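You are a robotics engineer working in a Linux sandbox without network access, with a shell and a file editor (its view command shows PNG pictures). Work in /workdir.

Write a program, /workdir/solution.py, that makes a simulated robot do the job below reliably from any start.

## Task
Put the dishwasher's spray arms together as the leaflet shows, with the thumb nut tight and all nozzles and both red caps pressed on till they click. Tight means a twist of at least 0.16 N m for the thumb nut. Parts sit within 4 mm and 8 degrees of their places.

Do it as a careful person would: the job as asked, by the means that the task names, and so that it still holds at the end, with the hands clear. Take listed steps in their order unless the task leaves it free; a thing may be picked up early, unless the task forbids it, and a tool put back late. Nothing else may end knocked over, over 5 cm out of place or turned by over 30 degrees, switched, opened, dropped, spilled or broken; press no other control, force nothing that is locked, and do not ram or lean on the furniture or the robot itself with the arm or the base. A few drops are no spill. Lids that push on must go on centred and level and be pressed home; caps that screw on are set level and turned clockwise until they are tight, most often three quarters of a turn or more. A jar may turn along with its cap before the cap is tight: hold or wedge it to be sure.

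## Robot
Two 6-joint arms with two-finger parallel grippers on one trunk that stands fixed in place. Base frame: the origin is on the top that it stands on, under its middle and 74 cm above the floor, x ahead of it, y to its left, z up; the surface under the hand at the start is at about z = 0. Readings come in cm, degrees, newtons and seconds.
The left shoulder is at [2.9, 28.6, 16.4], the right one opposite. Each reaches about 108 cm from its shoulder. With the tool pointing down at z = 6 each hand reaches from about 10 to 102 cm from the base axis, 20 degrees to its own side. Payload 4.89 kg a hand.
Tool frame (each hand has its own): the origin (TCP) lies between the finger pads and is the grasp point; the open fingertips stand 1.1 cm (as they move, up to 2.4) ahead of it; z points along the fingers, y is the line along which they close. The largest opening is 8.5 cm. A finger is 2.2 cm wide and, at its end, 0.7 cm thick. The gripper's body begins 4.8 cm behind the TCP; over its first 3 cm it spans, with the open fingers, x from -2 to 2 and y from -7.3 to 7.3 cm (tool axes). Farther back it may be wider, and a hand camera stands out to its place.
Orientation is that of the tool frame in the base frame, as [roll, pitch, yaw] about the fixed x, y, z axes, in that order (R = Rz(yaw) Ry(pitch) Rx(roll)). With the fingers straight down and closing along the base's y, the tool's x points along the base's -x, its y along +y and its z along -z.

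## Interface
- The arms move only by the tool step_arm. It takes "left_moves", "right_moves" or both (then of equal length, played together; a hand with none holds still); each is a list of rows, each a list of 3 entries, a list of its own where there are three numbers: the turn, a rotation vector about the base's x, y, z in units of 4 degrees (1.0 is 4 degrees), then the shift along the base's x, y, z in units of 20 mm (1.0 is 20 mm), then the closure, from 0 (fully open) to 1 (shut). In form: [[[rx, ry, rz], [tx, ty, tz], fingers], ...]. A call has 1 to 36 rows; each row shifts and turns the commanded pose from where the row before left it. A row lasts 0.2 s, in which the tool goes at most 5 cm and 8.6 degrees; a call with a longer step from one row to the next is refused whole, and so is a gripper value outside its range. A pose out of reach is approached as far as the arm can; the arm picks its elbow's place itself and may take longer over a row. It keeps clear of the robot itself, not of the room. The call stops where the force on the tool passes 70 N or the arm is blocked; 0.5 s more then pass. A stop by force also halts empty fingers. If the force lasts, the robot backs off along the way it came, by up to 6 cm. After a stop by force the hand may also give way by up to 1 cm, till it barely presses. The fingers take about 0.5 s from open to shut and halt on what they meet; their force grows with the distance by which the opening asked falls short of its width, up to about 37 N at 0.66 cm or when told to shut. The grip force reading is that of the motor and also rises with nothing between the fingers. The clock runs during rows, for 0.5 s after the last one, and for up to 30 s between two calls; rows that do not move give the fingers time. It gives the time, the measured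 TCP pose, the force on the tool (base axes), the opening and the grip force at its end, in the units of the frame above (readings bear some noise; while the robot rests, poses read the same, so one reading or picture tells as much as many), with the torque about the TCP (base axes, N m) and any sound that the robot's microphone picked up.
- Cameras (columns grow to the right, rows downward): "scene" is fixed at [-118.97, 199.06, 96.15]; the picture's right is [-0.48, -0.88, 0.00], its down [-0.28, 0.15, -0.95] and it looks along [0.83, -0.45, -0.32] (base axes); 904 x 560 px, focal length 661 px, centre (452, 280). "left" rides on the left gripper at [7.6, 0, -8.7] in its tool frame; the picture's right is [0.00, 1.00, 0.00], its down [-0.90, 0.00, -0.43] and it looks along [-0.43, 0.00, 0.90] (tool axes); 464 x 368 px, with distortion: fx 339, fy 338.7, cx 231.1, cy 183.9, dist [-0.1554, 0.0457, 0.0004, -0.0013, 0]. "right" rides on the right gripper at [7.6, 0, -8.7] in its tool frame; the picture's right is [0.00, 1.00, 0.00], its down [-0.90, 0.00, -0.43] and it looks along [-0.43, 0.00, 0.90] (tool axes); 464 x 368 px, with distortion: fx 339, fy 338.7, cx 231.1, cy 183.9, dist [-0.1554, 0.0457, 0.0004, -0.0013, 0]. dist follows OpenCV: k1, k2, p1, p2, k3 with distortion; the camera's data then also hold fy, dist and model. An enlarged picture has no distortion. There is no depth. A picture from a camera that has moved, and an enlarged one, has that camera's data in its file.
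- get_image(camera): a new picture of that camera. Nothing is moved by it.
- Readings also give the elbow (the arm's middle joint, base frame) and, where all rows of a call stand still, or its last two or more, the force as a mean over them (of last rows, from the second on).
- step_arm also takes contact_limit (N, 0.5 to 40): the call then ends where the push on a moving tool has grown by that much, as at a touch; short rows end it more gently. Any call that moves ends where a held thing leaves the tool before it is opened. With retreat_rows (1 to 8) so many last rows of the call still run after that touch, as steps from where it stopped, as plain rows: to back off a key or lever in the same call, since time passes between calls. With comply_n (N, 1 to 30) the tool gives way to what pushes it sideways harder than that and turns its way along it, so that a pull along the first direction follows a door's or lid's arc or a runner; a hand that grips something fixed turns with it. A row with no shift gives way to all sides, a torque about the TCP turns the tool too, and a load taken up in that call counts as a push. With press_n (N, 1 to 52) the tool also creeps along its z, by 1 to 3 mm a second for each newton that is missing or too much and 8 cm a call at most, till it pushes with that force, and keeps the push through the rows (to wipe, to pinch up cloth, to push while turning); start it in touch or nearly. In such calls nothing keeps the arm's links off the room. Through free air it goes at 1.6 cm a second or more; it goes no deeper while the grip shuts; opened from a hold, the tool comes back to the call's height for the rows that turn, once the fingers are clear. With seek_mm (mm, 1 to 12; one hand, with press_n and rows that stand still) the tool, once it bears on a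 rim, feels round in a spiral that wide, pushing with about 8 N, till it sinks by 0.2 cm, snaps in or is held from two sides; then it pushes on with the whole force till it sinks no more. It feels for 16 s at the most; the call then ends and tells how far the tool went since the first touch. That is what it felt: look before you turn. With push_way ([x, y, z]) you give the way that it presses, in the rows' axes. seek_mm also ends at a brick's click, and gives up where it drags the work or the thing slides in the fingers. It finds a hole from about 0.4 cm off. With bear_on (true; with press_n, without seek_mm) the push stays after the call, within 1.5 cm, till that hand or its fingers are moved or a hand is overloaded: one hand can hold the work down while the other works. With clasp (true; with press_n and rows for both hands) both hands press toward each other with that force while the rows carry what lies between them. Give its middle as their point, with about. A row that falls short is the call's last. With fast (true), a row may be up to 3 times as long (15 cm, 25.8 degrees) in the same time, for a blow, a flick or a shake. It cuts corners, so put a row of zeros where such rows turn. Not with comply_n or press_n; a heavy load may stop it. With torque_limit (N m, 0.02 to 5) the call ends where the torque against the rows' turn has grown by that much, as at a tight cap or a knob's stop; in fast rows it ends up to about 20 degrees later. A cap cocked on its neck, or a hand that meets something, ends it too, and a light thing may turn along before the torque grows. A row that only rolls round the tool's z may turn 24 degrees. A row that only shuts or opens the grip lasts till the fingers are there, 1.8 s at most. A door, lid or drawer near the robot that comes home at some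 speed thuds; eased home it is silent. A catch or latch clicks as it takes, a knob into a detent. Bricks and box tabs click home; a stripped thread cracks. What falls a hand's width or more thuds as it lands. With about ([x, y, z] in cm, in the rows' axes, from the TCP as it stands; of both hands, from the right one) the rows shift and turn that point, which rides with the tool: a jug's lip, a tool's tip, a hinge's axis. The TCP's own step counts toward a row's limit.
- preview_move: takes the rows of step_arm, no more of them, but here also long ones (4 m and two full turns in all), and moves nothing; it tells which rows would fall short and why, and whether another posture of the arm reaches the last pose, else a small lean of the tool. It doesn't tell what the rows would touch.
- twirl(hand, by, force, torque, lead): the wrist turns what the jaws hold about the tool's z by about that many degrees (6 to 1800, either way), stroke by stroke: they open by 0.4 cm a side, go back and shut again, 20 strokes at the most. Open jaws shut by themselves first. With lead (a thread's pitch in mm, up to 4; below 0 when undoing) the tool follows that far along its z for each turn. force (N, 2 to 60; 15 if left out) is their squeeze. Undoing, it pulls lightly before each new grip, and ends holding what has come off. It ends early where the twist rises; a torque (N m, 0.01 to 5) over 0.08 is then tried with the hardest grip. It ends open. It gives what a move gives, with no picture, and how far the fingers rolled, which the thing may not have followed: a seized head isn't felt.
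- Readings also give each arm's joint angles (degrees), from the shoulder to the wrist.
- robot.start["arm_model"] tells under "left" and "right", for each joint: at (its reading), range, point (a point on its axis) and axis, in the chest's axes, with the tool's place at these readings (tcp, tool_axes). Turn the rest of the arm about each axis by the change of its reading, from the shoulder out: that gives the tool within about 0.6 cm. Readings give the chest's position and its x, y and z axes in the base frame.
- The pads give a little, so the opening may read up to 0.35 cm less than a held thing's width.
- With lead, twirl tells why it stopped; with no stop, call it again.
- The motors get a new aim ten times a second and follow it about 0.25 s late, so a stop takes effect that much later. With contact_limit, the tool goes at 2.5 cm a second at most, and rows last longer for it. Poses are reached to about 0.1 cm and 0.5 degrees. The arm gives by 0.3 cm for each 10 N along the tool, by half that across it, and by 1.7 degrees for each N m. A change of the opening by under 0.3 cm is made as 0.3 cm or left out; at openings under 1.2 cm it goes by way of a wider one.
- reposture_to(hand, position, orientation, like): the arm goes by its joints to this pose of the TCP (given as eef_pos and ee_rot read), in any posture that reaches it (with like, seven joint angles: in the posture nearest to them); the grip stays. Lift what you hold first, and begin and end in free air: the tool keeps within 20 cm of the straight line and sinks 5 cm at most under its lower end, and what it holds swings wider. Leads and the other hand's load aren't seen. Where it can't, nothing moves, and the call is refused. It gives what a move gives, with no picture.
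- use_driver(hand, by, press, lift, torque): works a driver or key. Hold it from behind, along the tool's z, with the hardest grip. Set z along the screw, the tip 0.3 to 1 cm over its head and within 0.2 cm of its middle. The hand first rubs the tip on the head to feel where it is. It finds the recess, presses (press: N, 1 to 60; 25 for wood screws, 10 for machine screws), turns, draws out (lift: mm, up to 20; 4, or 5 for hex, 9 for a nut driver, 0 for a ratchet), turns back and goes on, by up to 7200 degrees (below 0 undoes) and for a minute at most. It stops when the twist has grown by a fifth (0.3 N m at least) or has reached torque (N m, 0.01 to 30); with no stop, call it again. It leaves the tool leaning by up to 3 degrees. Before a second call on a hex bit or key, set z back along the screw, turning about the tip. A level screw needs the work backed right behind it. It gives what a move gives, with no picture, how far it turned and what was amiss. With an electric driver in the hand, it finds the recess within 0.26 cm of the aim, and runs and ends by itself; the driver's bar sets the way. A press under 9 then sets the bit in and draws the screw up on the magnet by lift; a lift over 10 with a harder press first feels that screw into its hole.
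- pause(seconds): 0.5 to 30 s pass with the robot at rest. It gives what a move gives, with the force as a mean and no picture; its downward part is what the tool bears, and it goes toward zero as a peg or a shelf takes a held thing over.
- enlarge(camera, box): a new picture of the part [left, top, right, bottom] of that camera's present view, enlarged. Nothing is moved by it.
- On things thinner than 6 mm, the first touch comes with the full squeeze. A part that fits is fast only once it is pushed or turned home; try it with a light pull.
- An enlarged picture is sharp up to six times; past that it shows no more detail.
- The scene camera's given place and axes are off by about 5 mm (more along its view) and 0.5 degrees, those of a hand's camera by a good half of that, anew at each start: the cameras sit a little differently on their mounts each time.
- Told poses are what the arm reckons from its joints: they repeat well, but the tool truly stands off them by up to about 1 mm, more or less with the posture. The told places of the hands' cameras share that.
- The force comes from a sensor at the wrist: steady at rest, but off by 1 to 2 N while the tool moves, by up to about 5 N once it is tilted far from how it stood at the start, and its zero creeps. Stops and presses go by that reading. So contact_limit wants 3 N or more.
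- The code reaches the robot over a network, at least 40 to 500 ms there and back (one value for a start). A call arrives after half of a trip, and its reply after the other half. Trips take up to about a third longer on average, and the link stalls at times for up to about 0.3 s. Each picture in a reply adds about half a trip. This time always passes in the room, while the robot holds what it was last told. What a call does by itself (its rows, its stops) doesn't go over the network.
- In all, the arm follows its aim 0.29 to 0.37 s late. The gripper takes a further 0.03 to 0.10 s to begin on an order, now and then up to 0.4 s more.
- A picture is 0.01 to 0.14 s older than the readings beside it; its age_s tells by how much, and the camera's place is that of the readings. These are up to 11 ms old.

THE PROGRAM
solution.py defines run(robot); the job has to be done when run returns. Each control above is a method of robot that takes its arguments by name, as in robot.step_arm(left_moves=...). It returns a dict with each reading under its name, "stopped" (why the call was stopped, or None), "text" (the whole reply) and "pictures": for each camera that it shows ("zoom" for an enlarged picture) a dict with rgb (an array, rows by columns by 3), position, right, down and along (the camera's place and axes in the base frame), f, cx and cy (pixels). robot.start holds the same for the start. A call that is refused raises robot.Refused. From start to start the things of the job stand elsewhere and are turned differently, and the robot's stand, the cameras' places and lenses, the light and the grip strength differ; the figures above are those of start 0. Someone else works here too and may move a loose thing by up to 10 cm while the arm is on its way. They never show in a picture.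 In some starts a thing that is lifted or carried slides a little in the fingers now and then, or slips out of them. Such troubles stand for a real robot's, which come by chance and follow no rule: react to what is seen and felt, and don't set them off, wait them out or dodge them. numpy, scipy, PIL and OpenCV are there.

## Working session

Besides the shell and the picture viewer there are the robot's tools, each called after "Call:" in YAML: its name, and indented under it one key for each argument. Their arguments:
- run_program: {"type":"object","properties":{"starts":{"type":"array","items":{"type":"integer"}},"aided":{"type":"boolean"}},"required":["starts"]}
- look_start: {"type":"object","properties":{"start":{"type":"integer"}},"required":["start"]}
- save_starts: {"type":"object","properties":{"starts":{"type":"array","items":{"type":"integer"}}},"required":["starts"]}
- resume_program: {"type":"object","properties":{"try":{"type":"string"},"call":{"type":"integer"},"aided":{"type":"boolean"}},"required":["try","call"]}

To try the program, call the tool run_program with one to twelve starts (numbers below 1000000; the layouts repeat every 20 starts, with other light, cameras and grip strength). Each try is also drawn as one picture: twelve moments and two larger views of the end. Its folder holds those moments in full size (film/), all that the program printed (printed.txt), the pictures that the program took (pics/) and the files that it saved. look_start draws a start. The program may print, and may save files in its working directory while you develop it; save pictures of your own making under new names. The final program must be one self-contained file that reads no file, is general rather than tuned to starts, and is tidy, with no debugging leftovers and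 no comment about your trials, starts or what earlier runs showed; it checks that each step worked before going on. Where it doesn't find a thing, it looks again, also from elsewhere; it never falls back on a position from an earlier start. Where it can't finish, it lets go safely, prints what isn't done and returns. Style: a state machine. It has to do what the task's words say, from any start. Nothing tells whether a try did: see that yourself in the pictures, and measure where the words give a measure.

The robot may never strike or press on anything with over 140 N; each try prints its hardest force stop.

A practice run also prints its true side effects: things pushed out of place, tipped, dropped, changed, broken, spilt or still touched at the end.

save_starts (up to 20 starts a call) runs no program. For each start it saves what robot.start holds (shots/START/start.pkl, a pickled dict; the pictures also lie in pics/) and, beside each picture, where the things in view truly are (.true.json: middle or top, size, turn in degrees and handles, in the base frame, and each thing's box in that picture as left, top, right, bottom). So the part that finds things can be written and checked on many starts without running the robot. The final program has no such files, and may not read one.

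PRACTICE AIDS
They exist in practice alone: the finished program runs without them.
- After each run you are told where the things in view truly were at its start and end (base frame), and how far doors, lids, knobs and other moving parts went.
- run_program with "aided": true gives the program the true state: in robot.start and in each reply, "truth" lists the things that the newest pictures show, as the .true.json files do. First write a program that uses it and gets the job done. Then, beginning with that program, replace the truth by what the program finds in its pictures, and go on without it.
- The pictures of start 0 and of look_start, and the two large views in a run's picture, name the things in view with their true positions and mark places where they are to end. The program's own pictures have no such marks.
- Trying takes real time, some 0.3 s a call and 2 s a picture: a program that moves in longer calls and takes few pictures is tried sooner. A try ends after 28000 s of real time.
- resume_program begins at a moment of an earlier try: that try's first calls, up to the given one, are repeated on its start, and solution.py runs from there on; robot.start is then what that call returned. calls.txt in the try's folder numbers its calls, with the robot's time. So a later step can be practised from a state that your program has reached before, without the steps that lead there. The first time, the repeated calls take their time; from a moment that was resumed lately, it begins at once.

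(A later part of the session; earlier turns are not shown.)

```bash
cd /workdir; cat src/2_vision.py
```

```text
# --------------------------------------------------------------------------------- vision

SIGHT_STEPS = np.r_[np.arange(0.07, 1.2, 0.09), 1.25 * 1.13 ** np.arange(22)]


def grain_field(image, sigma):
    """Gradients, their noise level, and each pixel's edge direction as (cos 2a, sin 2a)."""
    smooth = cv2.GaussianBlur(image, (0, 0), sigma)
    gx = cv2.Sobel(smooth, cv2.CV_32F, 1, 0, scale=1 / 8)
    gy = cv2.Sobel(smooth, cv2.CV_32F, 0, 1, scale=1 / 8)
    xx, yy, xy = (gx * gx).sum(2), (gy * gy).sum(2), (gx * gy).sum(2)
    noise = float(np.clip(2.2 * np.sqrt(np.percentile(xx + yy, 35)), 0.9, 4.0))
    total = xx + yy + noise ** 2
    return gx, gy, noise, np.dstack([(xx - yy) / total, 2 * xy / total])


def crisp_grain(image, spread):
    """The edge directions without those of soft shadows, spread out for a coarse search."""
    return cv2.GaussianBlur(grain_field(image - cv2.GaussianBlur(image, (0, 0), 3), 1.0)[3], (0, 0), spread)


def lookup(image, pixels):
    """The image's values at pixels given as an array of rows by columns by 2."""
    pixels = np.ascontiguousarray(pixels, np.float32)
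    return cv2.remap(image, pixels, None, cv2.INTER_LINEAR, borderMode=cv2.BORDER_REPLICATE)


class Camera:
    """A picture's camera: as told, and moved on its mount by a shift and a turn."""

    def __init__(self, data, mount=np.zeros(6)):
        axes = np.column_stack([data["right"], data["down"], data["along"]])
        self.told = Pose(data["position"], Rotation.from_matrix(axes).as_matrix())
        self.size = np.array(data["rgb"].shape[1::-1])
        self.focal = np.array([data["f"], data.get("fy", data["f"])], float)
        self.centre = np.array([data["cx"], data["cy"]], float)
        self.dist = np.array(data.get("dist", np.zeros(5)), float)
        self.remount(mount)

    def remount(self, mount):
        self.pose = self.told @ Pose(mount[:3], from_rotvec(mount[3:]))

    def project(self, points):
        local = self.pose.undo(points)
        depth = np.maximum(local[..., 2], 0.5)
        x, y = np.clip(local[..., 0] / depth, -1.2, 1.2), np.clip(local[..., 1] / depth, -1.2, 1.2)
        k1, k2, p1, p2, k3 = self.dist
        r2 = x * x + y * y
        scale = 1 + r2 * (k1 + r2 * (k2 + r2 * k3))
        bent = np.stack([x * scale + 2 * p1 * x * y + p2 * (r2 + 2 * x * x),
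                         y * scale + 2 * p2 * x * y + p1 * (r2 + 2 * y * y)], axis=-1)
        return bent * self.focal + self.centre

    def on_plane(self, pixel, z):
        """The point at height z that a pixel shows."""
        flat = ((np.asarray(pixel, float) - self.centre) / self.focal).reshape(1, 1, 2)
        ray = self.pose.R @ np.r_[cv2.undistortPoints(flat, np.eye(3), self.dist).ravel(), 1]
        return self.pose.p + ray * (z - self.pose.p[2]) / min(ray[2], -1e-3)

    def scale(self, point):
        """Pixels to the cm at a point."""
        return self.focal[0] / max(self.pose.undo(point)[2], 1.0)


class View(Camera):
    """A picture made ready for fitting, with the things that hide parts of it."""

    def __init__(self, data, mount=np.zeros(6), hiding=()):
        super().__init__(data, mount)
        self.rgb = np.asarray(data["rgb"], np.float32)
        self.hiding = list(hiding)
        self.gx, self.gy, self.noise, self.grain = grain_field(self.rgb, 1.0)

    def coarse(self):
        """The same view, for a search in wide steps."""
        view = copy.copy(self)
        view.grain = crisp_grain(self.rgb, 1.5)
        return view

    def within(self, pixels, border=3):
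        return np.all((pixels > border) & (pixels < self.size - 1 - border), axis=-1)

    def sees(self, points, bodies):
        """Which points are in the picture and hidden by none of the bodies."""
        seen = self.within(self.project(points))
        for body in list(bodies) + self.hiding:
            for solid in body.kind.solids:
                frame = body.pose @ solid.pose
                start = frame.undo(points)
                toward = unit(frame.undo(self.pose.p) - start)
                near = seen & (np.linalg.norm(np.cross(solid.middle - start, toward), axis=1) < solid.reach)
                path = start[near, None] + toward[near, None] * SIGHT_STEPS[:, None]
                seen[near] = ~solid.holds(path, 0.012).any(axis=1)
        return seen

    def edges(self, body, others=(), spacing_px=3.5):
        """Points on the body's visible edges and the edges' directions, in its own frame."""
        spacing = max(spacing_px / self.scale(body.middle), 0.05)
        points, tangents = [], []
        for solid in body.kind.solids:
            for at, along in solid.edges((body.pose @ solid.pose).undo(self.pose.p), spacing):
                points.append(solid.pose.apply(at))
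                tangents.append(along @ solid.pose.R.T)
        points, tangents = np.vstack(points), np.vstack(tangents)
        kept = (np.abs(tangents[:, 0]) < 0.9) | (np.arange(len(points)) % body.kind.lengthwise == 0)
        points, tangents = points[kept], tangents[kept]
        placed = body.pose.apply(points)
        seen = self.sees(placed, [body, *others])
        seen &= np.abs(np.sum(unit(placed - self.pose.p) * (tangents @ body.pose.R.T), axis=1)) < 0.97
        return points[seen], tangents[seen]

    def drawn(self, pose, points, tangents):
        """Pixels and edge normals of a body's edge points."""
        pixels = self.project(pose.apply(points))
        along = unit(self.project(pose.apply(points + 0.01 * tangents)) - pixels)
        return pixels, np.stack([-along[..., 1], along[..., 0]], axis=-1)

    def agreement(self, pixels, normals):
        """How well the picture's edges run as the normals say; pixels is tries by points by 2."""
        grain = lookup(self.grain, pixels)
        nx, ny = normals[..., 0], normals[..., 1]
        return (grain[..., 0] * (nx * nx - ny * ny) + grain[..., 1] * 2 * nx * ny) * self.within(pixels)

    def nearest_edges(self, pixels, normals, reach):
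        """For each pixel, the offset along its normal to the likeliest edge, and its strength."""
        offsets = np.arange(-reach - 1, reach + 2.0)
        at = pixels[:, None] + normals[:, None] * offsets[:, None]
        gx, gy = lookup(self.gx, at), lookup(self.gy, at)
        nx, ny = normals[:, 0, None, None], normals[:, 1, None, None]
        across = np.linalg.norm(gx * nx + gy * ny, axis=2)
        along = np.linalg.norm(gy * nx - gx * ny, axis=2)
        before, middle, after = across[:, :-2], across[:, 1:-1], across[:, 2:]
        strength = middle ** 2 / (middle ** 2 + 4 * along[:, 1:-1] ** 2 + self.noise ** 2)
        strength *= (middle >= before) & (middle > after)
        exact = offsets[1:-1] + (after - before) / (2 * np.maximum(2 * middle - before - after, 1e-6))
        nearness = np.exp(-(offsets[1:-1] / (0.9 * reach)) ** 2)
        rows, best = np.arange(len(pixels)), np.argmax(strength * middle ** 0.3 * nearness, axis=1)
        return np.clip(exact[rows, best], -reach, reach), strength[rows, best]


def slide(body, views, reach, others=(), axes=np.eye(3)[:2]):
    """Shift the body along two axes, by up to reach (one or one each), to where it agrees best."""
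    reach = np.broadcast_to(reach, 2)
    step = max(1.2 / max(view.scale(body.middle) for view in views), np.sqrt(reach.prod()) / 28)
    ticks = [np.arange(-count, count + 1) * step for count in np.ceil(reach / step)]
    shifts = np.stack(np.meshgrid(*ticks), axis=-1).reshape(-1, 2) @ axes
    score = -1e-3 * np.linalg.norm(shifts, axis=1)
    for view in views:
        points, tangents = view.edges(body, others)
        if len(points) < 8:
            continue
        every = max(1, len(points) // 300)
        points, tangents = points[::every], tangents[::every]
        normals = view.drawn(body.pose, points, tangents)[1]
        score += view.agreement(view.project(body.pose.apply(points) + shifts[:, None]), normals).sum(axis=1)
    return Body(body.kind, body.pose.shifted(shifts[np.argmax(score)]))


def swivel(body, views, yaws, others=()):
    """Turn the body about the upright through its middle to where its edges agree best."""
    poses = [body.pose.turned(turn("z", yaw), body.middle) for yaw in yaws]
    score = np.zeros(len(poses))
    for first in range(0, len(poses), 15):
        group = poses[first:first + 15]
        for view in views:
            points, tangents = view.edges(Body(body.kind, group[len(group) // 2]), others, spacing_px=6)
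            if len(points):
                pixels, normals = map(np.array, zip(*[view.drawn(pose, points, tangents) for pose in group]))
                score[first:first + 15] += view.agreement(pixels, normals).sum(axis=1) / np.sqrt(len(points))
    return Body(body.kind, poses[np.argmax(score)])


def refine(body, views, doubt, others=(), axes=np.eye(3), reaches=(5, 4, 3, 2, 2), pivot=None):
    """Fit the body's pose to the pictures' edges.

    doubt gives how far it may be off: three shifts along the axes and three turns about them
    (through the pivot, its middle if none is given); zero keeps that freedom fixed.
    """
    doubt = np.array(doubt, float)
    free = np.flatnonzero(doubt)
    pivot = body.middle if pivot is None else pivot

    def posed(change):
        return body.pose.turned(from_rotvec(axes @ change[3:]), pivot).shifted(axes @ change[:3])

    change = np.zeros(6)
    for count, reach in enumerate(reaches):
        pose = posed(change)
        if count % 2 == 0:
            edges = [view.edges(Body(body.kind, pose), others) for view in views]
        slopes, misses, strengths = [], [], []
        for view, (points, tangents) in zip(views, edges):
            if len(points) == 0:
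                continue
            pixels, normals = view.drawn(pose, points, tangents)
            miss, strength = view.nearest_edges(pixels, normals, reach)
            moved = [view.project(posed(change + 0.01 * np.eye(6)[k]).apply(points)) for k in free]
            slopes.append(np.stack([np.sum((m - pixels) * normals, axis=1) / 0.01 for m in moved], axis=1))
            misses.append(miss)
            strengths.append(strength)
        if sum(map(len, misses)) < 12:
            return Body(body.kind, body.pose, 0.0)
        slope, miss, strength = np.vstack(slopes), np.concatenate(misses), np.concatenate(strengths)
        step = np.zeros(len(free))
        for _ in range(4):
            weight = 0.25 * strength ** 2 / (1 + ((miss - slope @ step) / (0.4 * reach)) ** 2)
            step = np.linalg.solve(slope.T @ (slope * weight[:, None]) + np.diag(doubt[free] ** -2),
                                   slope.T @ (weight * miss) - change[free] / doubt[free] ** 2)
        change[free] += step
    found = (np.abs(miss - slope @ step) < 1.3) & (strength > 0.45)
    return Body(body.kind, posed(change), found.mean(), found.sum())


def locate(body, views, reach, others=(), z=0.0):
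    """Find a body that lies within reach of where it is thought to be."""
    return refine(slide(body, views, reach, others), views, (1, 1, z, 0, 0, 10 * body.kind.long), others)


def ways_to_lie(body):
    """The poses in which a part may have come to rest after a fall."""
    if body.kind.long:
        turns = [turn("YX", [pitch, roll]) for pitch in (0, 12, -12) for roll in body.kind.rests]
    else:
        turns = [turn("ZY", [way, tilt]) for tilt in body.kind.rests
                 for way in range(0, 360 if tilt % 180 else 1, 45 if tilt < 30 else 20)]
    return [body.pose.turned(body.pose.R @ R @ body.pose.R.T, body.middle) for R in turns]


def triangulate(body, views, others, reach):
    """Fit a body freely in two views: first across the first one's line of sight, then along it."""
    if body.kind.long:
        body = slide(body, views[:1], (1.5 * reach, reach), others, level(body.pose).R.T[:2])
        body = swivel(body, views[:1], np.arange(-7, 8), others)
    else:
        body = slide(body, views[:1], reach, others)
    ray = unit(body.middle - views[0].pose.p)
    body = slide(body, views[1:], (3 * reach, 0.1), others, np.array([ray, unit(np.cross(ray, heading(90)))]))
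    return refine(body, views, (1, 1, 1, 8, 8, 8), others, reaches=(9, 7, 5, 4, 3, 2, 2))


def at_its_colour(body, views):
    """The body moved to where the lines of sight through its patch of colour meet, or None."""
    crossings, sums = 1e-3 * np.eye(3), 1e-3 * body.middle
    for view in views:
        spots = colour_spots(view, body.kind, body.pose.p[2]) if body.kind.hue else []
        if not spots:
            return None
        ray = unit(min(spots, key=lambda spot: span(spot, body.middle)) - view.pose.p)
        across = np.eye(3) - np.outer(ray, ray)
        crossings, sums = crossings + across, sums + across @ view.pose.p
    return Body(body.kind, body.pose.shifted(np.linalg.solve(crossings, sums) - body.middle))


def recognise(body, views, others):
    """Find in two views a part that may lie on its side, upside down or on top of something."""
    kind, fits, views = body.kind, [], [view.coarse() for view in views]
    telling = replace(kind, lengthwise=5 if kind.long else 1)

    def best_with(poses, reach):
        fits.extend(triangulate(Body(telling, pose), views, others, reach) for pose in poses)
        return max(fits, key=lambda fit: fit.match * fit.found * (0.4 < fit.middle[2] < FOOT.height + 1))

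    coloured = at_its_colour(body, views)
    body = coloured or body
    for reach in (0.3, 0.1) if coloured else (2.5, 0.3):
        best = best_with(ways_to_lie(body), reach)
        body = Body(kind, Pose(best.middle - UP * kind.height / 2, level(best.pose).R))
    if kind.long:
        best = best_with([best.pose.turned(from_rotvec(180 * best.pose.R[:, 0]), best.middle)], 0.1)
    upright = refine(Body(telling, body.pose), views, (1, 1, 1, 0, 0, 8), others)
    return replace(upright if upright.match > 0.9 * best.match and best.pose.tilt < 6 else best, kind=kind)


def floor_grid(view, floor, cell, count):
    """Level points round the middle of a picture, count of them to each side."""
    middle = view.on_plane(view.size / 2, floor)
    ticks = np.arange(-count, count + 1) * cell
    return np.stack([*np.meshgrid(middle[0] + ticks, middle[1] + ticks), np.full([len(ticks)] * 2, floor)], axis=-1)


def peaks(score, apart, least, count):
    """Where a score is highest, the best first."""
    found = np.argwhere((score == cv2.dilate(score, np.ones((apart, apart)))) & (score > least))
    return sorted(map(tuple, found), key=lambda at: -score[at])[:count]


def circle_spots(view, circles, floor, count):
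    """The likeliest middles of level circles (r, z) that stand on the floor."""
    cell = max(1.1 / view.scale(view.on_plane(view.size / 2, floor)), 0.06)
    grid = floor_grid(view, floor, cell, 230)
    score = np.zeros(grid.shape[:2], np.float32)
    for r, z in circles:
        pixels = view.project(grid + z * UP)
        grain = grain_field(lookup(view.rgb, pixels), 1.0)[3] * view.within(pixels)[..., None]
        half = int(r / cell) + 2
        x, y = np.meshgrid(*[np.arange(-half, half + 1.0)] * 2)
        radius = np.maximum(np.hypot(x, y), 1e-6)
        band = np.maximum(1 - np.abs(radius - r / cell) / 1.2, 0)
        for layer, way in enumerate((x * x - y * y, 2 * x * y)):
            score += cv2.filter2D(grain[..., layer].astype(np.float32), -1, band * way / radius ** 2 / band.sum(),
                                  borderType=cv2.BORDER_CONSTANT)
    return [grid[at] for at in peaks(score, 13, 0.12 * len(circles), count)]


def bars(view, kind, floor, count):
    """The likeliest places of an arm on any of its sides: two long edges that break at its hub and its ends."""
    cell, half, yaws = 0.16, 192, np.arange(0, 180, 2.5)
    grid = floor_grid(view, floor + 1.2, cell, half)
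    size, coarse = grid.shape[:2], grid[::8, ::8]
    seen = view.sees(coarse.reshape(-1, 3), []).reshape(coarse.shape[:2]).astype(np.float32)
    seen = cv2.resize(cv2.erode(seen, np.ones((3, 3))), size)
    grain = crisp_grain(lookup(view.rgb, view.project(grid)), 1.0) * seen[..., None]

    def mean(image, length, width, x=0.0, y=0.0):
        patch = cv2.blur(image, (int(length / cell) | 1, int(width / cell) | 1), borderType=cv2.BORDER_CONSTANT)
        return np.roll(patch, (round(y / cell), round(x / cell)), (0, 1))

    scores = []
    for yaw in yaws:
        turning = cv2.getRotationMatrix2D((half, half), yaw, 1)
        along = cv2.warpAffine((grain @ -heading(2 * yaw)[:2]).astype(np.float32), turning, size)
        sides = np.min([mean(along, 11, 0.8, x, y * kind.hold_width) for x in (-8, 8) for y in (-0.45, 0.45)], axis=0)
        ends = np.mean([np.maximum(mean(along, 3, 2, x), 0) for x in (-15.5, 15.5)], axis=0)
        scores.append(cv2.warpAffine(sides * (1 - ends - mean(along, 4.4, 3)), turning, size,
                                     flags=cv2.WARP_INVERSE_MAP | cv2.INTER_LINEAR))
    likeliest = yaws[np.argmax(scores, axis=0)]
    return [Body(kind, Pose(grid[at], turn("z", likeliest[at])).at_height(floor))
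            for at in peaks(np.max(scores, axis=0), 25, 0.12, count)]


def colour_mask(view, kind):
    """Where the picture has the part's colour, once its cast is taken out."""
    rgb = cv2.GaussianBlur(view.rgb, (0, 0), 0.8)
    flat = rgb[::4, ::4].reshape(-1, 3)
    pale = flat[(np.ptp(flat, axis=1) < 0.42 * flat.max(axis=1)) & (flat.max(axis=1) > 70) & (flat.max(axis=1) < 245)]
    cast = np.median(pale / pale.mean(axis=1, keepdims=True), axis=0) if len(pale) > 50 else np.ones(3)
    hue, purity, value = cv2.split(cv2.cvtColor((rgb / cast / 255).astype(np.float32), cv2.COLOR_RGB2HSV))
    return (np.abs(wrap(hue - kind.hue[0])) < kind.hue[1]) & (purity > 0.45) & (value > 0.13)


def colour_spots(view, kind, floor):
    """The middles of patches that have the part's colour and about its size."""
    mask = cv2.morphologyEx(colour_mask(view, kind).astype(np.uint8), cv2.MORPH_CLOSE, np.ones((3, 3)))
    _, _, stats, middles = cv2.connectedComponentsWithStats(mask)
    spots = []
    for (_, _, wide, high, area), pixel in zip(stats[1:], middles[1:]):
        spot = view.on_plane(pixel, floor + kind.height / 2)
        size = kind.radius * view.scale(spot)
        if 0.3 < area / (np.pi * size ** 2) < 3.6 and max(wide, high) < 6 * size:
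            spots.append(spot)
    return spots


def has_its_colour(body, view):
    """Whether the picture shows the part's colour, if it has one, where the body lies."""
    if not body.kind.hue:
        return True
    points = body.pose.apply(circle_edge(0.6 * body.kind.radius, body.kind.height / 2, 0.1)[0])
    return lookup(colour_mask(view, body.kind).astype(np.float32), view.project(points)[None]).mean() > 0.5


def distinct(bodies):
    """The bodies by their match, less those that lie where a better one of their kind does."""
    kept = []
    for body in sorted(bodies, key=lambda body: -body.match):
        if all(other.kind is not body.kind or span(other.middle, body.middle) > body.kind.radius for other in kept):
            kept.append(body)
    return kept


def guesses(view, kind, floor):
    """What may be parts of a kind in a picture from above, the likeliest first."""
    spots = colour_spots(view, kind, floor) if kind.hue else circle_spots(view, kind.circles, floor, kind.spots)
    bodies = [Body(kind, Pose([spot[0], spot[1], floor])) for spot in spots]
    if kind.long:
        bodies = [swivel(body, [view], np.arange(0, 180, 2)) for body in bodies]
        bodies = [slide(body, [view], (13, 1), axes=body.pose.R.T[:2]) for body in bodies]
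        bodies = [swivel(body, [view], np.arange(-7, 8)) for body in bodies]
    return distinct(locate(body, [view], 0.5) for body in bodies)


def sight(view, kind, floor):
    """The parts of a kind that a picture shows upright on a floor."""
    return [body for body in guesses(view, kind, floor) if body.match > kind.match]


def calibrate(views, bodies):
    """How the camera truly sits on its mount, from several views of parts that lie still."""
    mount, mount_doubt = np.zeros(6), np.array([0.3, 0.3, 0.3, 0.4, 0.4, 0.4])
    marks = [np.array([UP * kind.height / 2] + [(half @ stub).p for stub in kind.stubs[-1:] for half in HALVES])
             for kind in (body.kind for body in bodies)]
    places = [body.pose.apply(mark) for body, mark in zip(bodies, marks)]
    starts = np.cumsum([0] + [len(mark) for mark in marks])
    points = np.vstack(places)
    for reach in (1.0, 0.3):
        sightings = []
        for view in views:
            numbers, pixels = [], []
            for body, mark, first in zip(bodies, marks, starts):
                found = locate(body, [view], reach)
                for number, pixel in enumerate(view.project(found.pose.apply(mark)), first):
                    if found.match > body.kind.match and view.within(pixel, 10):
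                        numbers.append(number)
                        pixels.append(pixel)
            sightings.append((view, numbers, np.reshape(pixels, (-1, 2))))

        def misses(guess):
            moved = points + np.c_[guess[6:].reshape(-1, 2), np.zeros(len(points))]
            found = [0.3 * guess[:6] / mount_doubt, 0.1 * guess[6:]]
            for view, numbers, pixels in sightings:
                view.remount(guess[:6])
                found.append((view.project(moved[numbers]) - pixels).ravel())
            return np.concatenate(found)

        mount = least_squares(misses, np.r_[mount, np.zeros(2 * len(points))], loss="cauchy", f_scale=0.7).x[:6]
        for view in views:
            view.remount(mount)
        bodies = [locate(body, views, 0.8) for body in bodies]
    return mount, bodies
```

```bash
cd /workdir; cat src/3_motion.py; sed -n 1,330p src/4_job.py
```

```text
# --------------------------------------------------------------------------------- motion

DOWN = np.diag([-1.0, 1.0, -1.0])
CAMERA_LEAN = 25.5      # at this lean of the tool its camera looks straight down
TRAVEL_Z = 14.0         # a tool at this height clears the assembly, also with a part in it
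MOST_ROWS = 36
WIDEST = 8.5


class Dropped(Exception):
    """The part has left the fingers."""


class Hindered(Exception):
    """A move did not get where it should."""


def tool_turn(yaw=0.0, lean=0.0, roll=0.0):
    """The tool's turn: fingers down, then leaning so that its camera's side rises, then yawed."""
    return turn("ZYX", [yaw, lean, roll]) @ DOWN


class Hand:
    """An arm's readings, the pose that it was last told, and what it holds."""

    def __init__(self, name, start):
        self.name, self.side = name, 1 if name == "left" else -1
        self.read(start)
        self.aim = self.tool
        self.closure = 0.0
        self.held = None        # a Body in the tool's frame
        self.taken_at = None    # the tool's pose and its opening as it gripped that
        self.taken_gap = 0.0
        self.mount = np.zeros(6)
        self.camera = Camera(start["pictures"][name])
        self.eye = self.tool.inverse() @ self.camera.told
        self.base = np.add(start["arm_model"][name]["point"][0], start["chest position"])

    def read(self, reply):
        self.tool = Pose(reply[f"{self.name}_eef_pos"], turn("xyz", reply[f"{self.name}_ee_rot"]))
        self.force = np.array(reply[f"{self.name}_wrist_force"], float)
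        self.gap = reply[f"{self.name}_finger_gap"]
        self.joints = reply[f"{self.name}_joint angles"]

    @property
    def load(self):
        """The held part where it is now, as a list of none or one."""
        return [Body(self.held.kind, self.tool @ self.held.pose)] if self.held else []

    def angles(self, pose, near=None):
        """Yaw, lean and roll, with the yaw unwound to the middle of the wrist's range or near a yaw."""
        near = -35.0 * self.side if near is None else near
        yaw, lean, roll = Rotation.from_matrix(pose.R @ DOWN).as_euler("ZYX", degrees=True)
        return np.array([near + wrap(yaw - near), lean, roll])

    def rows(self, path, stride, swing=8.0):
        """The rows that lead from the aim through the poses of the path."""
        place, angles = self.aim.p, self.angles(self.aim, self.side * (self.joints[6] - self.joints[0]))
        rows = []
        for pose in path:
            shift, change = pose.p - place, self.angles(pose) - angles
            count = int(np.ceil(max(np.linalg.norm(shift) / stride, np.linalg.norm(change) / swing) - 1e-3))
            for k in range(count):
                before, after = (tool_turn(*(angles + change * n / count)) for n in (k, k + 1))
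                rows.append([(to_rotvec(after @ before.T) / 4).tolist(), (shift / count / 2).tolist(), self.closure])
            place, angles = pose.p, angles + change
        return rows

    def viewpoint(self, point, distance, yaw=0.0, lean=0.0):
        """The tool's pose at which its camera looks at the point."""
        R = tool_turn(yaw, lean)
        return Pose(point - R @ self.eye.apply(distance * UP), R)


class Rig:
    """The robot: moves that are checked, and pictures that are ready for fitting."""

    def __init__(self, robot):
        self.robot = robot
        self.hands = [Hand(name, robot.start) for name in ("left", "right")]
        self.clicked = False

    def other(self, hand):
        return self.hands[hand is self.hands[0]]

    def nearer(self, point):
        return min(self.hands, key=lambda hand: span(hand.base, point))

    def call(self, control, **arguments):
        reply = getattr(self.robot, control)(**arguments)
        for hand in self.hands:
            hand.read(reply)
        self.clicked |= bool(re.search(r"heard:.*(snap|click)", reply["text"]))
        return reply

    @staticmethod
    def together(rows, count):
        """The hands' rows as step_arm takes them, filled up to count with rows that stand still."""
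        return {f"{hand.name}_moves": own + [[[0, 0, 0], [0, 0, 0], hand.closure]] * (count - len(own))
                for hand, own in rows.items()}

    def play(self, paths, stride, rest=1, **limits):
        """Take each hand through its poses, and tell whether they got through."""
        rows = {hand: hand.rows(path, stride) for hand, path in paths.items()}
        count = max(max(map(len, rows.values())) + rest, 1)
        moves, stopped, short = self.together(rows, count), None, False
        for first in range(0, count, MOST_ROWS):
            reply = self.call("step_arm", **{key: own[first:first + MOST_ROWS] for key, own in moves.items()}, **limits)
            stopped, short = reply["stopped"], "out of reach" in reply["text"]
            if stopped or short:
                break
        for hand, path in paths.items():
            hand.aim = hand.tool if stopped or short else path[-1]
        for hand in self.hands:
            if hand.held and (hand.gap < hand.taken_gap - 0.4 or "left the tool" in (stopped or "")):
                raise Dropped
        return not (stopped or short)

    def go_together(self, paths, stride=4.0):
        """Move through free air. The readings at the end also show where the aims truly are."""
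        if not self.play(paths, stride):
            raise Hindered("a move fell short")
        for hand in paths:
            miss, twist = hand.tool.p - hand.aim.p, to_rotvec(hand.tool.R @ hand.aim.R.T)
            share = 1.0 if np.linalg.norm(miss) > 0.3 or np.linalg.norm(twist) > 2 else 0.3
            hand.aim = Pose(hand.aim.p + share * miss, from_rotvec(share * twist) @ hand.aim.R)

    def go(self, hand, *path, stride=3.0):
        self.go_together({hand: path}, stride)

    @staticmethod
    def route(hand, goal):
        """The way to a pose at a height where nothing stands."""
        z = max(TRAVEL_Z, hand.aim.p[2], goal.p[2])
        return [hand.aim.at_height(z), goal.at_height(z), goal]

    def travel(self, hand, goal):
        self.go(hand, *self.route(hand, goal), stride=3.0 if hand.held else 4.0)

    def feel(self, hand, goal, force):
        """Move slowly till the goal or a touch; returns how far above the goal the tool has stopped."""
        self.play({hand: [goal]}, 0.4, rest=0, contact_limit=force)
        return hand.tool.p[2] - goal.p[2]

    def seek(self, hand):
        """Let the held part feel round for its pin, then take the push off it."""
        self.call("step_arm", **self.together({hand: []}, 2), press_n=8, seek_mm=3, push_way=[0, 0, -1])
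        hand.aim = hand.tool
        self.go(hand, hand.aim.shifted(0.3 * UP))

    def reaches(self, hand, *path):
        rows = {hand: hand.rows(path, 15.0, 30.0)}
        reply = self.robot.preview_move(**self.together(rows, max(len(rows[hand]), 1)))
        return "fall short" not in reply["text"]

    def set_fingers(self, hand, gap):
        """Set the opening that the hand's next rows ask for."""
        hand.closure = float(np.clip(1 - gap / WIDEST, 0, 1))

    def grip(self, hand, gap=0.0):
        self.set_fingers(hand, gap)
        self.play({hand: [hand.aim]}, 1.0)

    def release(self, hand, width):
        hand.held = None
        self.grip(hand, width + 1.1)

    def view(self, hand, data):
        return View(data, hand.mount, [fingers(hand.tool, hand.gap)])

    def picture(self, hand):
        return self.view(hand, self.robot.get_image(camera=hand.name)["pictures"][hand.name])

    def zoom(self, hand, point, radius):
        """An enlarged picture that shows about this radius round the point."""
        camera = hand.camera
        camera.told = hand.tool @ hand.eye
        camera.remount(hand.mount)
        half = camera.size / 2 * np.clip(radius * camera.scale(point) / (camera.size[1] / 2), 1 / 6, 1)
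        middle = np.clip(camera.project(point), half, camera.size - half)
        box = [int(round(edge)) for edge in np.r_[middle - half, middle + half]]
        return self.view(hand, self.robot.enlarge(camera=hand.name, box=box)["pictures"]["zoom"])


# ------------------------------------------------------------------------------------ job

TRAY_FLOOR = 0.4
LOOKOUTS = [(36, 37), (36, -37), (35, -2), (20, 18), (20, -18), (52, 38), (52, -44), (30, -58), (28, 54)]
PALM = 4.95             # the TCP may go this far below the spindle's tip
LUGS_WIDTH, LUGS_GRIP_Z = 5.15, 5.97
NUT_TORQUE, NUT_PITCH = 0.22, 1.25
MOST_PUSH = 50.0
ARM_GIVE, SIDE_GIVE = 0.03, 0.015       # cm for each N, along the tool and across it
MOST_PROUD, MOST_ASKEW = 0.35, 4.5
TIPPED = 40.0           # a part with more tilt than this has to be turned over
LEAST_LEAN, MOST_LEAN, MOST_ROLL = -30.0, 60.0, 45.0    # of the tool, as it turns a part over
MOST_SETBACKS = 10


class State(Enum):
    SURVEY = auto()
    FIND_FOOT = auto()
    PLAN = auto()
    FIND_PART = auto()
    PICK = auto()
    LET_GO = auto()
    LAY_DOWN = auto()
    THREAD_ON = auto()
    TIGHTEN = auto()
    TURN_ARMS = auto()
    HOLD_ARM = auto()
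    PRESS_ON = auto()
    PUSH_HOME = auto()
    STRAIGHTEN = auto()
    CHECK = auto()
    FINISH = auto()
    DONE = auto()


class FootLost(Exception):
    """The foot is not where it was last seen."""


@dataclass(eq=False)
class Step:
    """A part's place in the frame of the foot, whose x runs along the wash arm."""
    kind: Kind
    seat: Pose
    entry: float          # the height at which it meets the spindle or its stub
    arm: Kind = None      # the arm that it is or sits on
    yaw: float = 0.0      # the tool's, as it brought the part
    placed: bool = False  # the part has left the fingers there
    fast: bool = False    # it has clicked or is tight
    done: bool = False
    doubtful: bool = False
    setbacks: int = 0

    @property
    def pressed(self):
        return self.kind in (CAP, NOZZLE)


def leaflet():
    """The steps in the leaflet's order."""
    seats = {kind: Pose(UP * kind.seat_z, turn("z", 90 * (kind is RINSE))) for kind in (SCREEN, RING, WASH, RINSE, NUT)}
    steps = [Step(kind, seat, FOOT.height, kind if kind.long else None) for kind, seat in seats.items()]
    for kind, arm in ((CAP, WASH), (NOZZLE, RINSE)):
        places = [seats[arm] @ half @ stub for half in HALVES for stub in arm.stubs]
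        steps += [Step(kind, place, place.p[2] + arm.stub.height, arm) for place in places]
    return steps


def grasp_pose(point, width, yaw, lean=0.0):
    """The tool's pose with the pads round the upright through the point, and down to it."""
    R = tool_turn(yaw, lean)
    slant = np.radians(abs(lean))
    pad = point + UP * (1.1 * np.sin(slant) + 0.5 * np.cos(slant))
    return Pose(pad - R[:, 2] * (fingertip(width) - 0.5), R)


class Way(NamedTuple):
    """A way to take a part: the tool's yaw and lean, its shift along the pads and its rise over a tray's rim."""
    yaw: float
    lean: float
    shift: float = 0.0
    rise: float = 0.0

    def resembles(self, other):
        return (self == other) + (abs(wrap(self.yaw - other.yaw, 180)) < 45 and self.rise == other.rise)


def ways_to_take(part):
    """The ways in which a part may be gripped, the best first. Near its shoulder a hand has to lean."""
    kind, tilt = part.kind, part.pose.tilt
    yaws, leans, shifts, rises = (0, 30, -30, 60, -60, 90, -90), (0, 12, 22), (0, 0.55, -0.55), (0,)
    if kind.long:
        yaws = [wrap(part.pose.yaw, 180) + flip - part.pose.yaw for flip in (0, 180)]
        leans, shifts, rises = (0, 12), (0, 3.5, -3.5), (0, 1.1 - kind.grip_z)
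    turns = list(itertools.product(yaws, leans))
    if tilt > 180 - TIPPED and not kind.long:
        turns = [(yaw, LEAST_LEAN) for yaw in yaws + (120, -120)] + turns
    elif tilt > TIPPED and not kind.long:
        yaws = [bearing(sign * part.pose.R[:, 2]) for sign in (-1, 1)]
        turns = [(yaws[0], lean) for lean in (LEAST_LEAN, -15, 0)] + [(yaws[1], lean) for lean in (30, 15, 0)]
        turns += [(yaws[0], 22), (yaws[1], -22)]
    ways = [Way(*both, shift, rise) for rise in rises for shift in shifts for both in turns]
    return ways + [Way(yaw, 38) for yaw in yaws if abs(yaw) <= 90 and not kind.long]


def taking(part, way):
    """The tool's pose for one of the ways to take a part."""
    kind, pose, yaw = part.kind, part.pose, way.yaw + part.pose.yaw * part.kind.long
    if pose.tilt > TIPPED and kind.long:
        pose = pose.turned(from_rotvec(-bearing(pose.R[2, :0:-1]) * pose.R[:, 0]), part.middle)
    elif pose.tilt > TIPPED:
        depth = abs(pose.R[2, 2]) * kind.height / 2 + np.hypot(*pose.R[:2, 2]) * kind.radius
        shift = way.shift - 0.35 * np.sign(way.lean)
        return grasp_pose(part.middle + (0.2 - depth) * UP + shift * heading(yaw), kind.width, yaw, way.lean)
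    point = pose.apply((kind.grip_z + way.rise) * UP)
    tilting = from_rotvec(pose.tilt * unit(np.cross(UP, pose.R[:, 2])))
    return grasp_pose(point + way.shift * heading(yaw), kind.width, yaw, way.lean).turned(tilting, point)


def toward_camera(pose):
    """The level directions of a tool's x, on whose side the camera sits, and of its y."""
    across = unit(pose.R[:, 1] * [1, 1, 0])
    return np.cross(UP, across), across


class Job:
    """The state machine: each state is the method of its name, and returns the next state."""

    def __init__(self, robot):
        self.rig = Rig(robot)
        self.steps = leaflet()
        self.loose = []         # the parts that are known to lie about
        self.homes = []         # the parts as they lay at first
        self.foot = None        # the pose of the foot, with what is on it
        self.step = self.steps[0]
        self.part = None        # where the step's part was last seen
        self.tried = []         # the ways in which taking it has failed
        self.awkward = False    # it is held in a way that doesn't serve to put it in its place
        self.hand = self.rig.hands[0]
        self.holder = None      # the hand that holds an arm's other half

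    def run(self):
        state = State.SURVEY
        while state is not State.DONE:
            try:
                state = getattr(self, state.name.lower())()
            except Dropped:
                state = self.setback("it slipped out of the fingers", State.LET_GO)
            except FootLost:
                state = self.setback("the foot has moved", State.FIND_FOOT)
            except (Hindered, self.rig.robot.Refused) as trouble:
                state = self.setback(trouble, State.PLAN)

    def setback(self, what, state):
        print(f"{self.step.kind.name}: {what}")
        self.step.setbacks += 1
        return state if self.step.setbacks <= MOST_SETBACKS else State.FINISH

    # ---- what is known

    @property
    def seat(self):
        return self.foot @ self.step.seat

    def assembly(self, arms=(None, WASH, RINSE)):
        """The foot with the parts on it, or only those that go with some arms, as one body."""
        parts = [(FOOT, Pose())] * (None in arms)
        parts += [(step.kind, step.seat) for step in self.steps if step.done and step.arm in arms]
        return Body(joined(parts), self.foot)

    def surroundings(self, but=None):
        return [body for body in self.loose if body is not but] + [self.assembly()]

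    # ---- looking

    def see_foot(self, hand, point, radius, others=(), swing=4):
        """Fit the assembly round a point of it. Its arms have some play, so only one of them is fitted."""
        arm = self.step.arm if self.step.pressed else WASH
        body = self.assembly((None, arm))
        others = [*others, self.assembly({WASH, RINSE} - {arm}), *hand.load]
        if self.holder and self.holder is not hand:
            others.append(fingers(self.holder.tool, self.holder.gap))
        view = self.rig.zoom(hand, point, radius)
        body = slide(body, [view], 1.0, others)
        if body.kind.long and swing:
            body = slide(swivel(body, [view], np.arange(-swing, swing + 0.1, 0.8), others), [view], 0.3, others)
        body = refine(body, [view], (1, 1, 0, 0, 0, 3 * body.kind.long), others, pivot=point)
        if body.match < body.kind.match:
            raise FootLost
        self.foot = body.pose
        return view

    def see_stub(self, hand):
        """Fit the arm round the step's stub, and then that stub alone."""
        view = self.see_foot(hand, self.seat.p, 3.2, swing=0)
        stub = locate(Body(self.step.arm.stub, self.seat), [view], 0.25, hand.load)
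        if stub.match > stub.kind.match:
            self.foot = self.foot.shifted(stub.pose.p - self.seat.p)

    def see_held(self, hand):
        """Fit the part in the fingers, which may have slid down or swung."""
        kind, before = hand.held.kind, hand.load[0]
        view = self.rig.zoom(hand, before.middle, 6.0 if kind.radius > 2 else 2.2)
        fits = []
        for sunk in (0, 0.25, 0.5, 0.8):
            part = Body(kind, before.pose.shifted(-sunk * UP))
            part = slide(part, [view], (0.4, 0.2), axes=np.array(toward_camera(hand.tool)))
            fits.append(refine(part, [view], (0.3, 0.15, 0.15, 0.5, 2, 3 * kind.long), axes=hand.tool.R))
        part = max(fits, key=lambda part: part.match - 0.15 * abs(part.middle[2] - before.middle[2]))
        swing = before.pose.R @ part.pose.R.T
        if part.match > kind.match:
            slight = not kind.long and np.linalg.norm(to_rotvec(swing)) < 2.5
            pose = part.pose.turned(swing, part.middle) if slight else part.pose
            hand.held = Body(kind, hand.tool.inverse() @ pose)

    def see_placed(self, hand, yaw):
        """Fit the part on its spindle or stub, where it may stand proud, turned or askew."""
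        step, kind = self.step, self.step.kind
        look = grasp_pose(np.r_[self.seat.p[:2], step.entry + 2.2], kind.width, yaw)
        ahead, across = toward_camera(look)
        self.rig.go(hand, hand.aim.at_height(max(look.p[2], hand.aim.p[2])), look.shifted(2.5 * ahead))
        part = Body(kind, self.seat)
        view = self.see_foot(hand, part.middle, 4 if step.pressed else 9, [part], swing=0 if step.pressed else 4)
        others, fits = [self.assembly()], []
        for tilt in (0, -12, 12) if step.pressed else (0,):
            part = Body(kind, self.seat.turned(from_rotvec(tilt * across), self.seat.p + 0.5 * UP).shifted(0.8 * UP))
            part = slide(part, [view], (1.2, 0.05), others, np.array([UP, across]))
            if kind.long:
                part = swivel(part, [view], np.arange(-15, 16), others)
            doubt = (0.03, 0.03, 1, 5, 5, 0) if step.pressed else (0.02, 0.02, 1, 0, 0, 3 * kind.long)
            fits.append(refine(part, [view], doubt, others))
        return max(fits, key=lambda part: part.match - 0.005 * part.pose.tilt)

    def look_from(self, hand, pose):
        """Go as near to a viewpoint as the hand can, with empty fingers out of the picture."""
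        if not hand.held:
            self.rig.set_fingers(hand, WIDEST)
        self.rig.play({hand: self.rig.route(hand, pose)}, 4.0)

    def overlook(self, hand, place):
        """A picture from straight above a place."""
        self.park(self.rig.other(hand))
        self.look_from(hand, hand.viewpoint([*place[:2], 0], 44, lean=CAMERA_LEAN))
        return self.rig.picture(hand)

    def confirm(self, hand, body):
        """The body as two close pictures from different sides show it, or None."""
        kind, views = body.kind, []
        facing = wrap(body.pose.yaw, 180) if kind.long and not kind.fixed_z else 0
        for yaw in (45, -45):
            self.look_from(hand, hand.viewpoint(body.middle, 36, facing + yaw, 8))
            views.append(self.rig.zoom(hand, body.middle, min(kind.radius, 10) + 3.5))
        if kind.fixed_z:
            body = locate(locate(body, views[:1], 1.5), views, 0.5)
            return body if body.match > kind.match else None
        body = recognise(body, views, [self.assembly()])
        sure = body.match > max(kind.match, 0.28 if kind.long else 0.45) and body.middle[2] > 0.4
        return body if sure and all(has_its_colour(body, view) for view in views) else None

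    def strays(self, view, kind, near):
        """What may be parts of a kind in a picture, other than the things whose places are known."""
        known = [body.middle for body in self.loose if body.kind.hue == kind.hue]
        known += [(self.foot @ step.seat).apply(UP) for step in self.steps if step.done and step.kind.hue == kind.hue]
        known += [self.foot.apply(z * UP) for z in (1, 3) if not kind.hue]
        floors = [TRAY_FLOOR] if kind.hue else [TRAY_FLOOR, 2.0, 4.0]
        found = distinct(body for floor in floors for body in guesses(view, kind, floor))
        found.sort(key=lambda body: 0.01 * span(body.middle, near) - body.match)
        return [body for body in found if (kind.hue or body.match > 0.6 * kind.match)
                and all(span(*view.project([body.middle, point])) > 1.2 * view.scale(point) for point in known)]

    # ---- moving

    def park(self, hand):
        """Take a hand out of the other's way."""
        if hand is self.holder:
            self.holder = None
            self.rig.release(hand, hand.gap)
        place = np.array([38, 42 * hand.side, 24])
        if span(hand.aim.p, place) > 7 or hand.aim.p[2] < 20:
            self.rig.travel(hand, Pose(place, tool_turn(0, max(hand.angles(hand.aim)[1], 0) if hand.held else 0)))

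    def placing(self, hand, place, yaw):
        """The tool's pose that puts the held part at a place; a round part is turned to suit the yaw."""
        tool = place @ hand.held.pose.inverse()
        off = wrap(yaw - hand.angles(tool)[0])
        return tool.turned(turn("z", 180 * (abs(off) > 90) if hand.held.kind.long else off), place.p)

    def choose(self, hand, poses, gap, bodies):
        """The number of the first pose that the hand reaches and has room at, or None."""
        for number, pose in enumerate(poses):
            if has_room(pose, gap, bodies) and self.rig.reaches(hand, *self.rig.route(hand, pose)):
                return number
        return None

    def line_up(self, yaws):
        """Bring the held part just above its spindle or stub; returns the tool's pose with it seated."""
        rig, hand, step = self.rig, self.hand, self.step
        kind, rise = step.kind, UP * (step.entry - step.seat.p[2])

        def seated(yaw):
            if kind is WASH:
                self.foot = Pose(self.foot.p)
            return self.placing(hand, self.seat, yaw)

        yaws = np.roll(yaws, -(step.setbacks // 3))
        number = self.choose(hand, [seated(yaw).shifted(rise) for yaw in yaws], kind.width, [])
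        if number is None:
            raise Hindered("its place is out of reach")
        tool = seated(yaws[number])
        step.yaw = hand.angles(tool)[0]
        ahead, across = toward_camera(tool)
        aside = -kind.peek[0] * ahead + kind.peek[1] * across * np.sign(across[1] * hand.side + 0.5)
        rig.travel(hand, tool.shifted(rise + 2.5 * UP + aside))
        if step.pressed:
            self.see_stub(hand)
        else:
            self.see_foot(hand, self.foot.apply(4 * UP), 10 if kind in (RINSE, NUT) else 7.5)
        self.see_held(hand)
        tool = seated(yaws[number])
        rig.go(hand, tool.shifted(rise + 2.5 * UP), tool.shifted(rise + 1.0 * UP), stride=1.5)
        return tool

    def lean_on(self, floor):
        """Push down till it clicks, giving way sideways, while the holder bears down on the other half as much."""
        rig, hand, holder = self.rig, self.hand, self.holder
        lever = span(self.seat.p, self.foot.p) / self.step.arm.hold_at
        rig.clicked, zero, held_at = False, hand.force, holder.aim
        rig.feel(hand, floor, 3)
```

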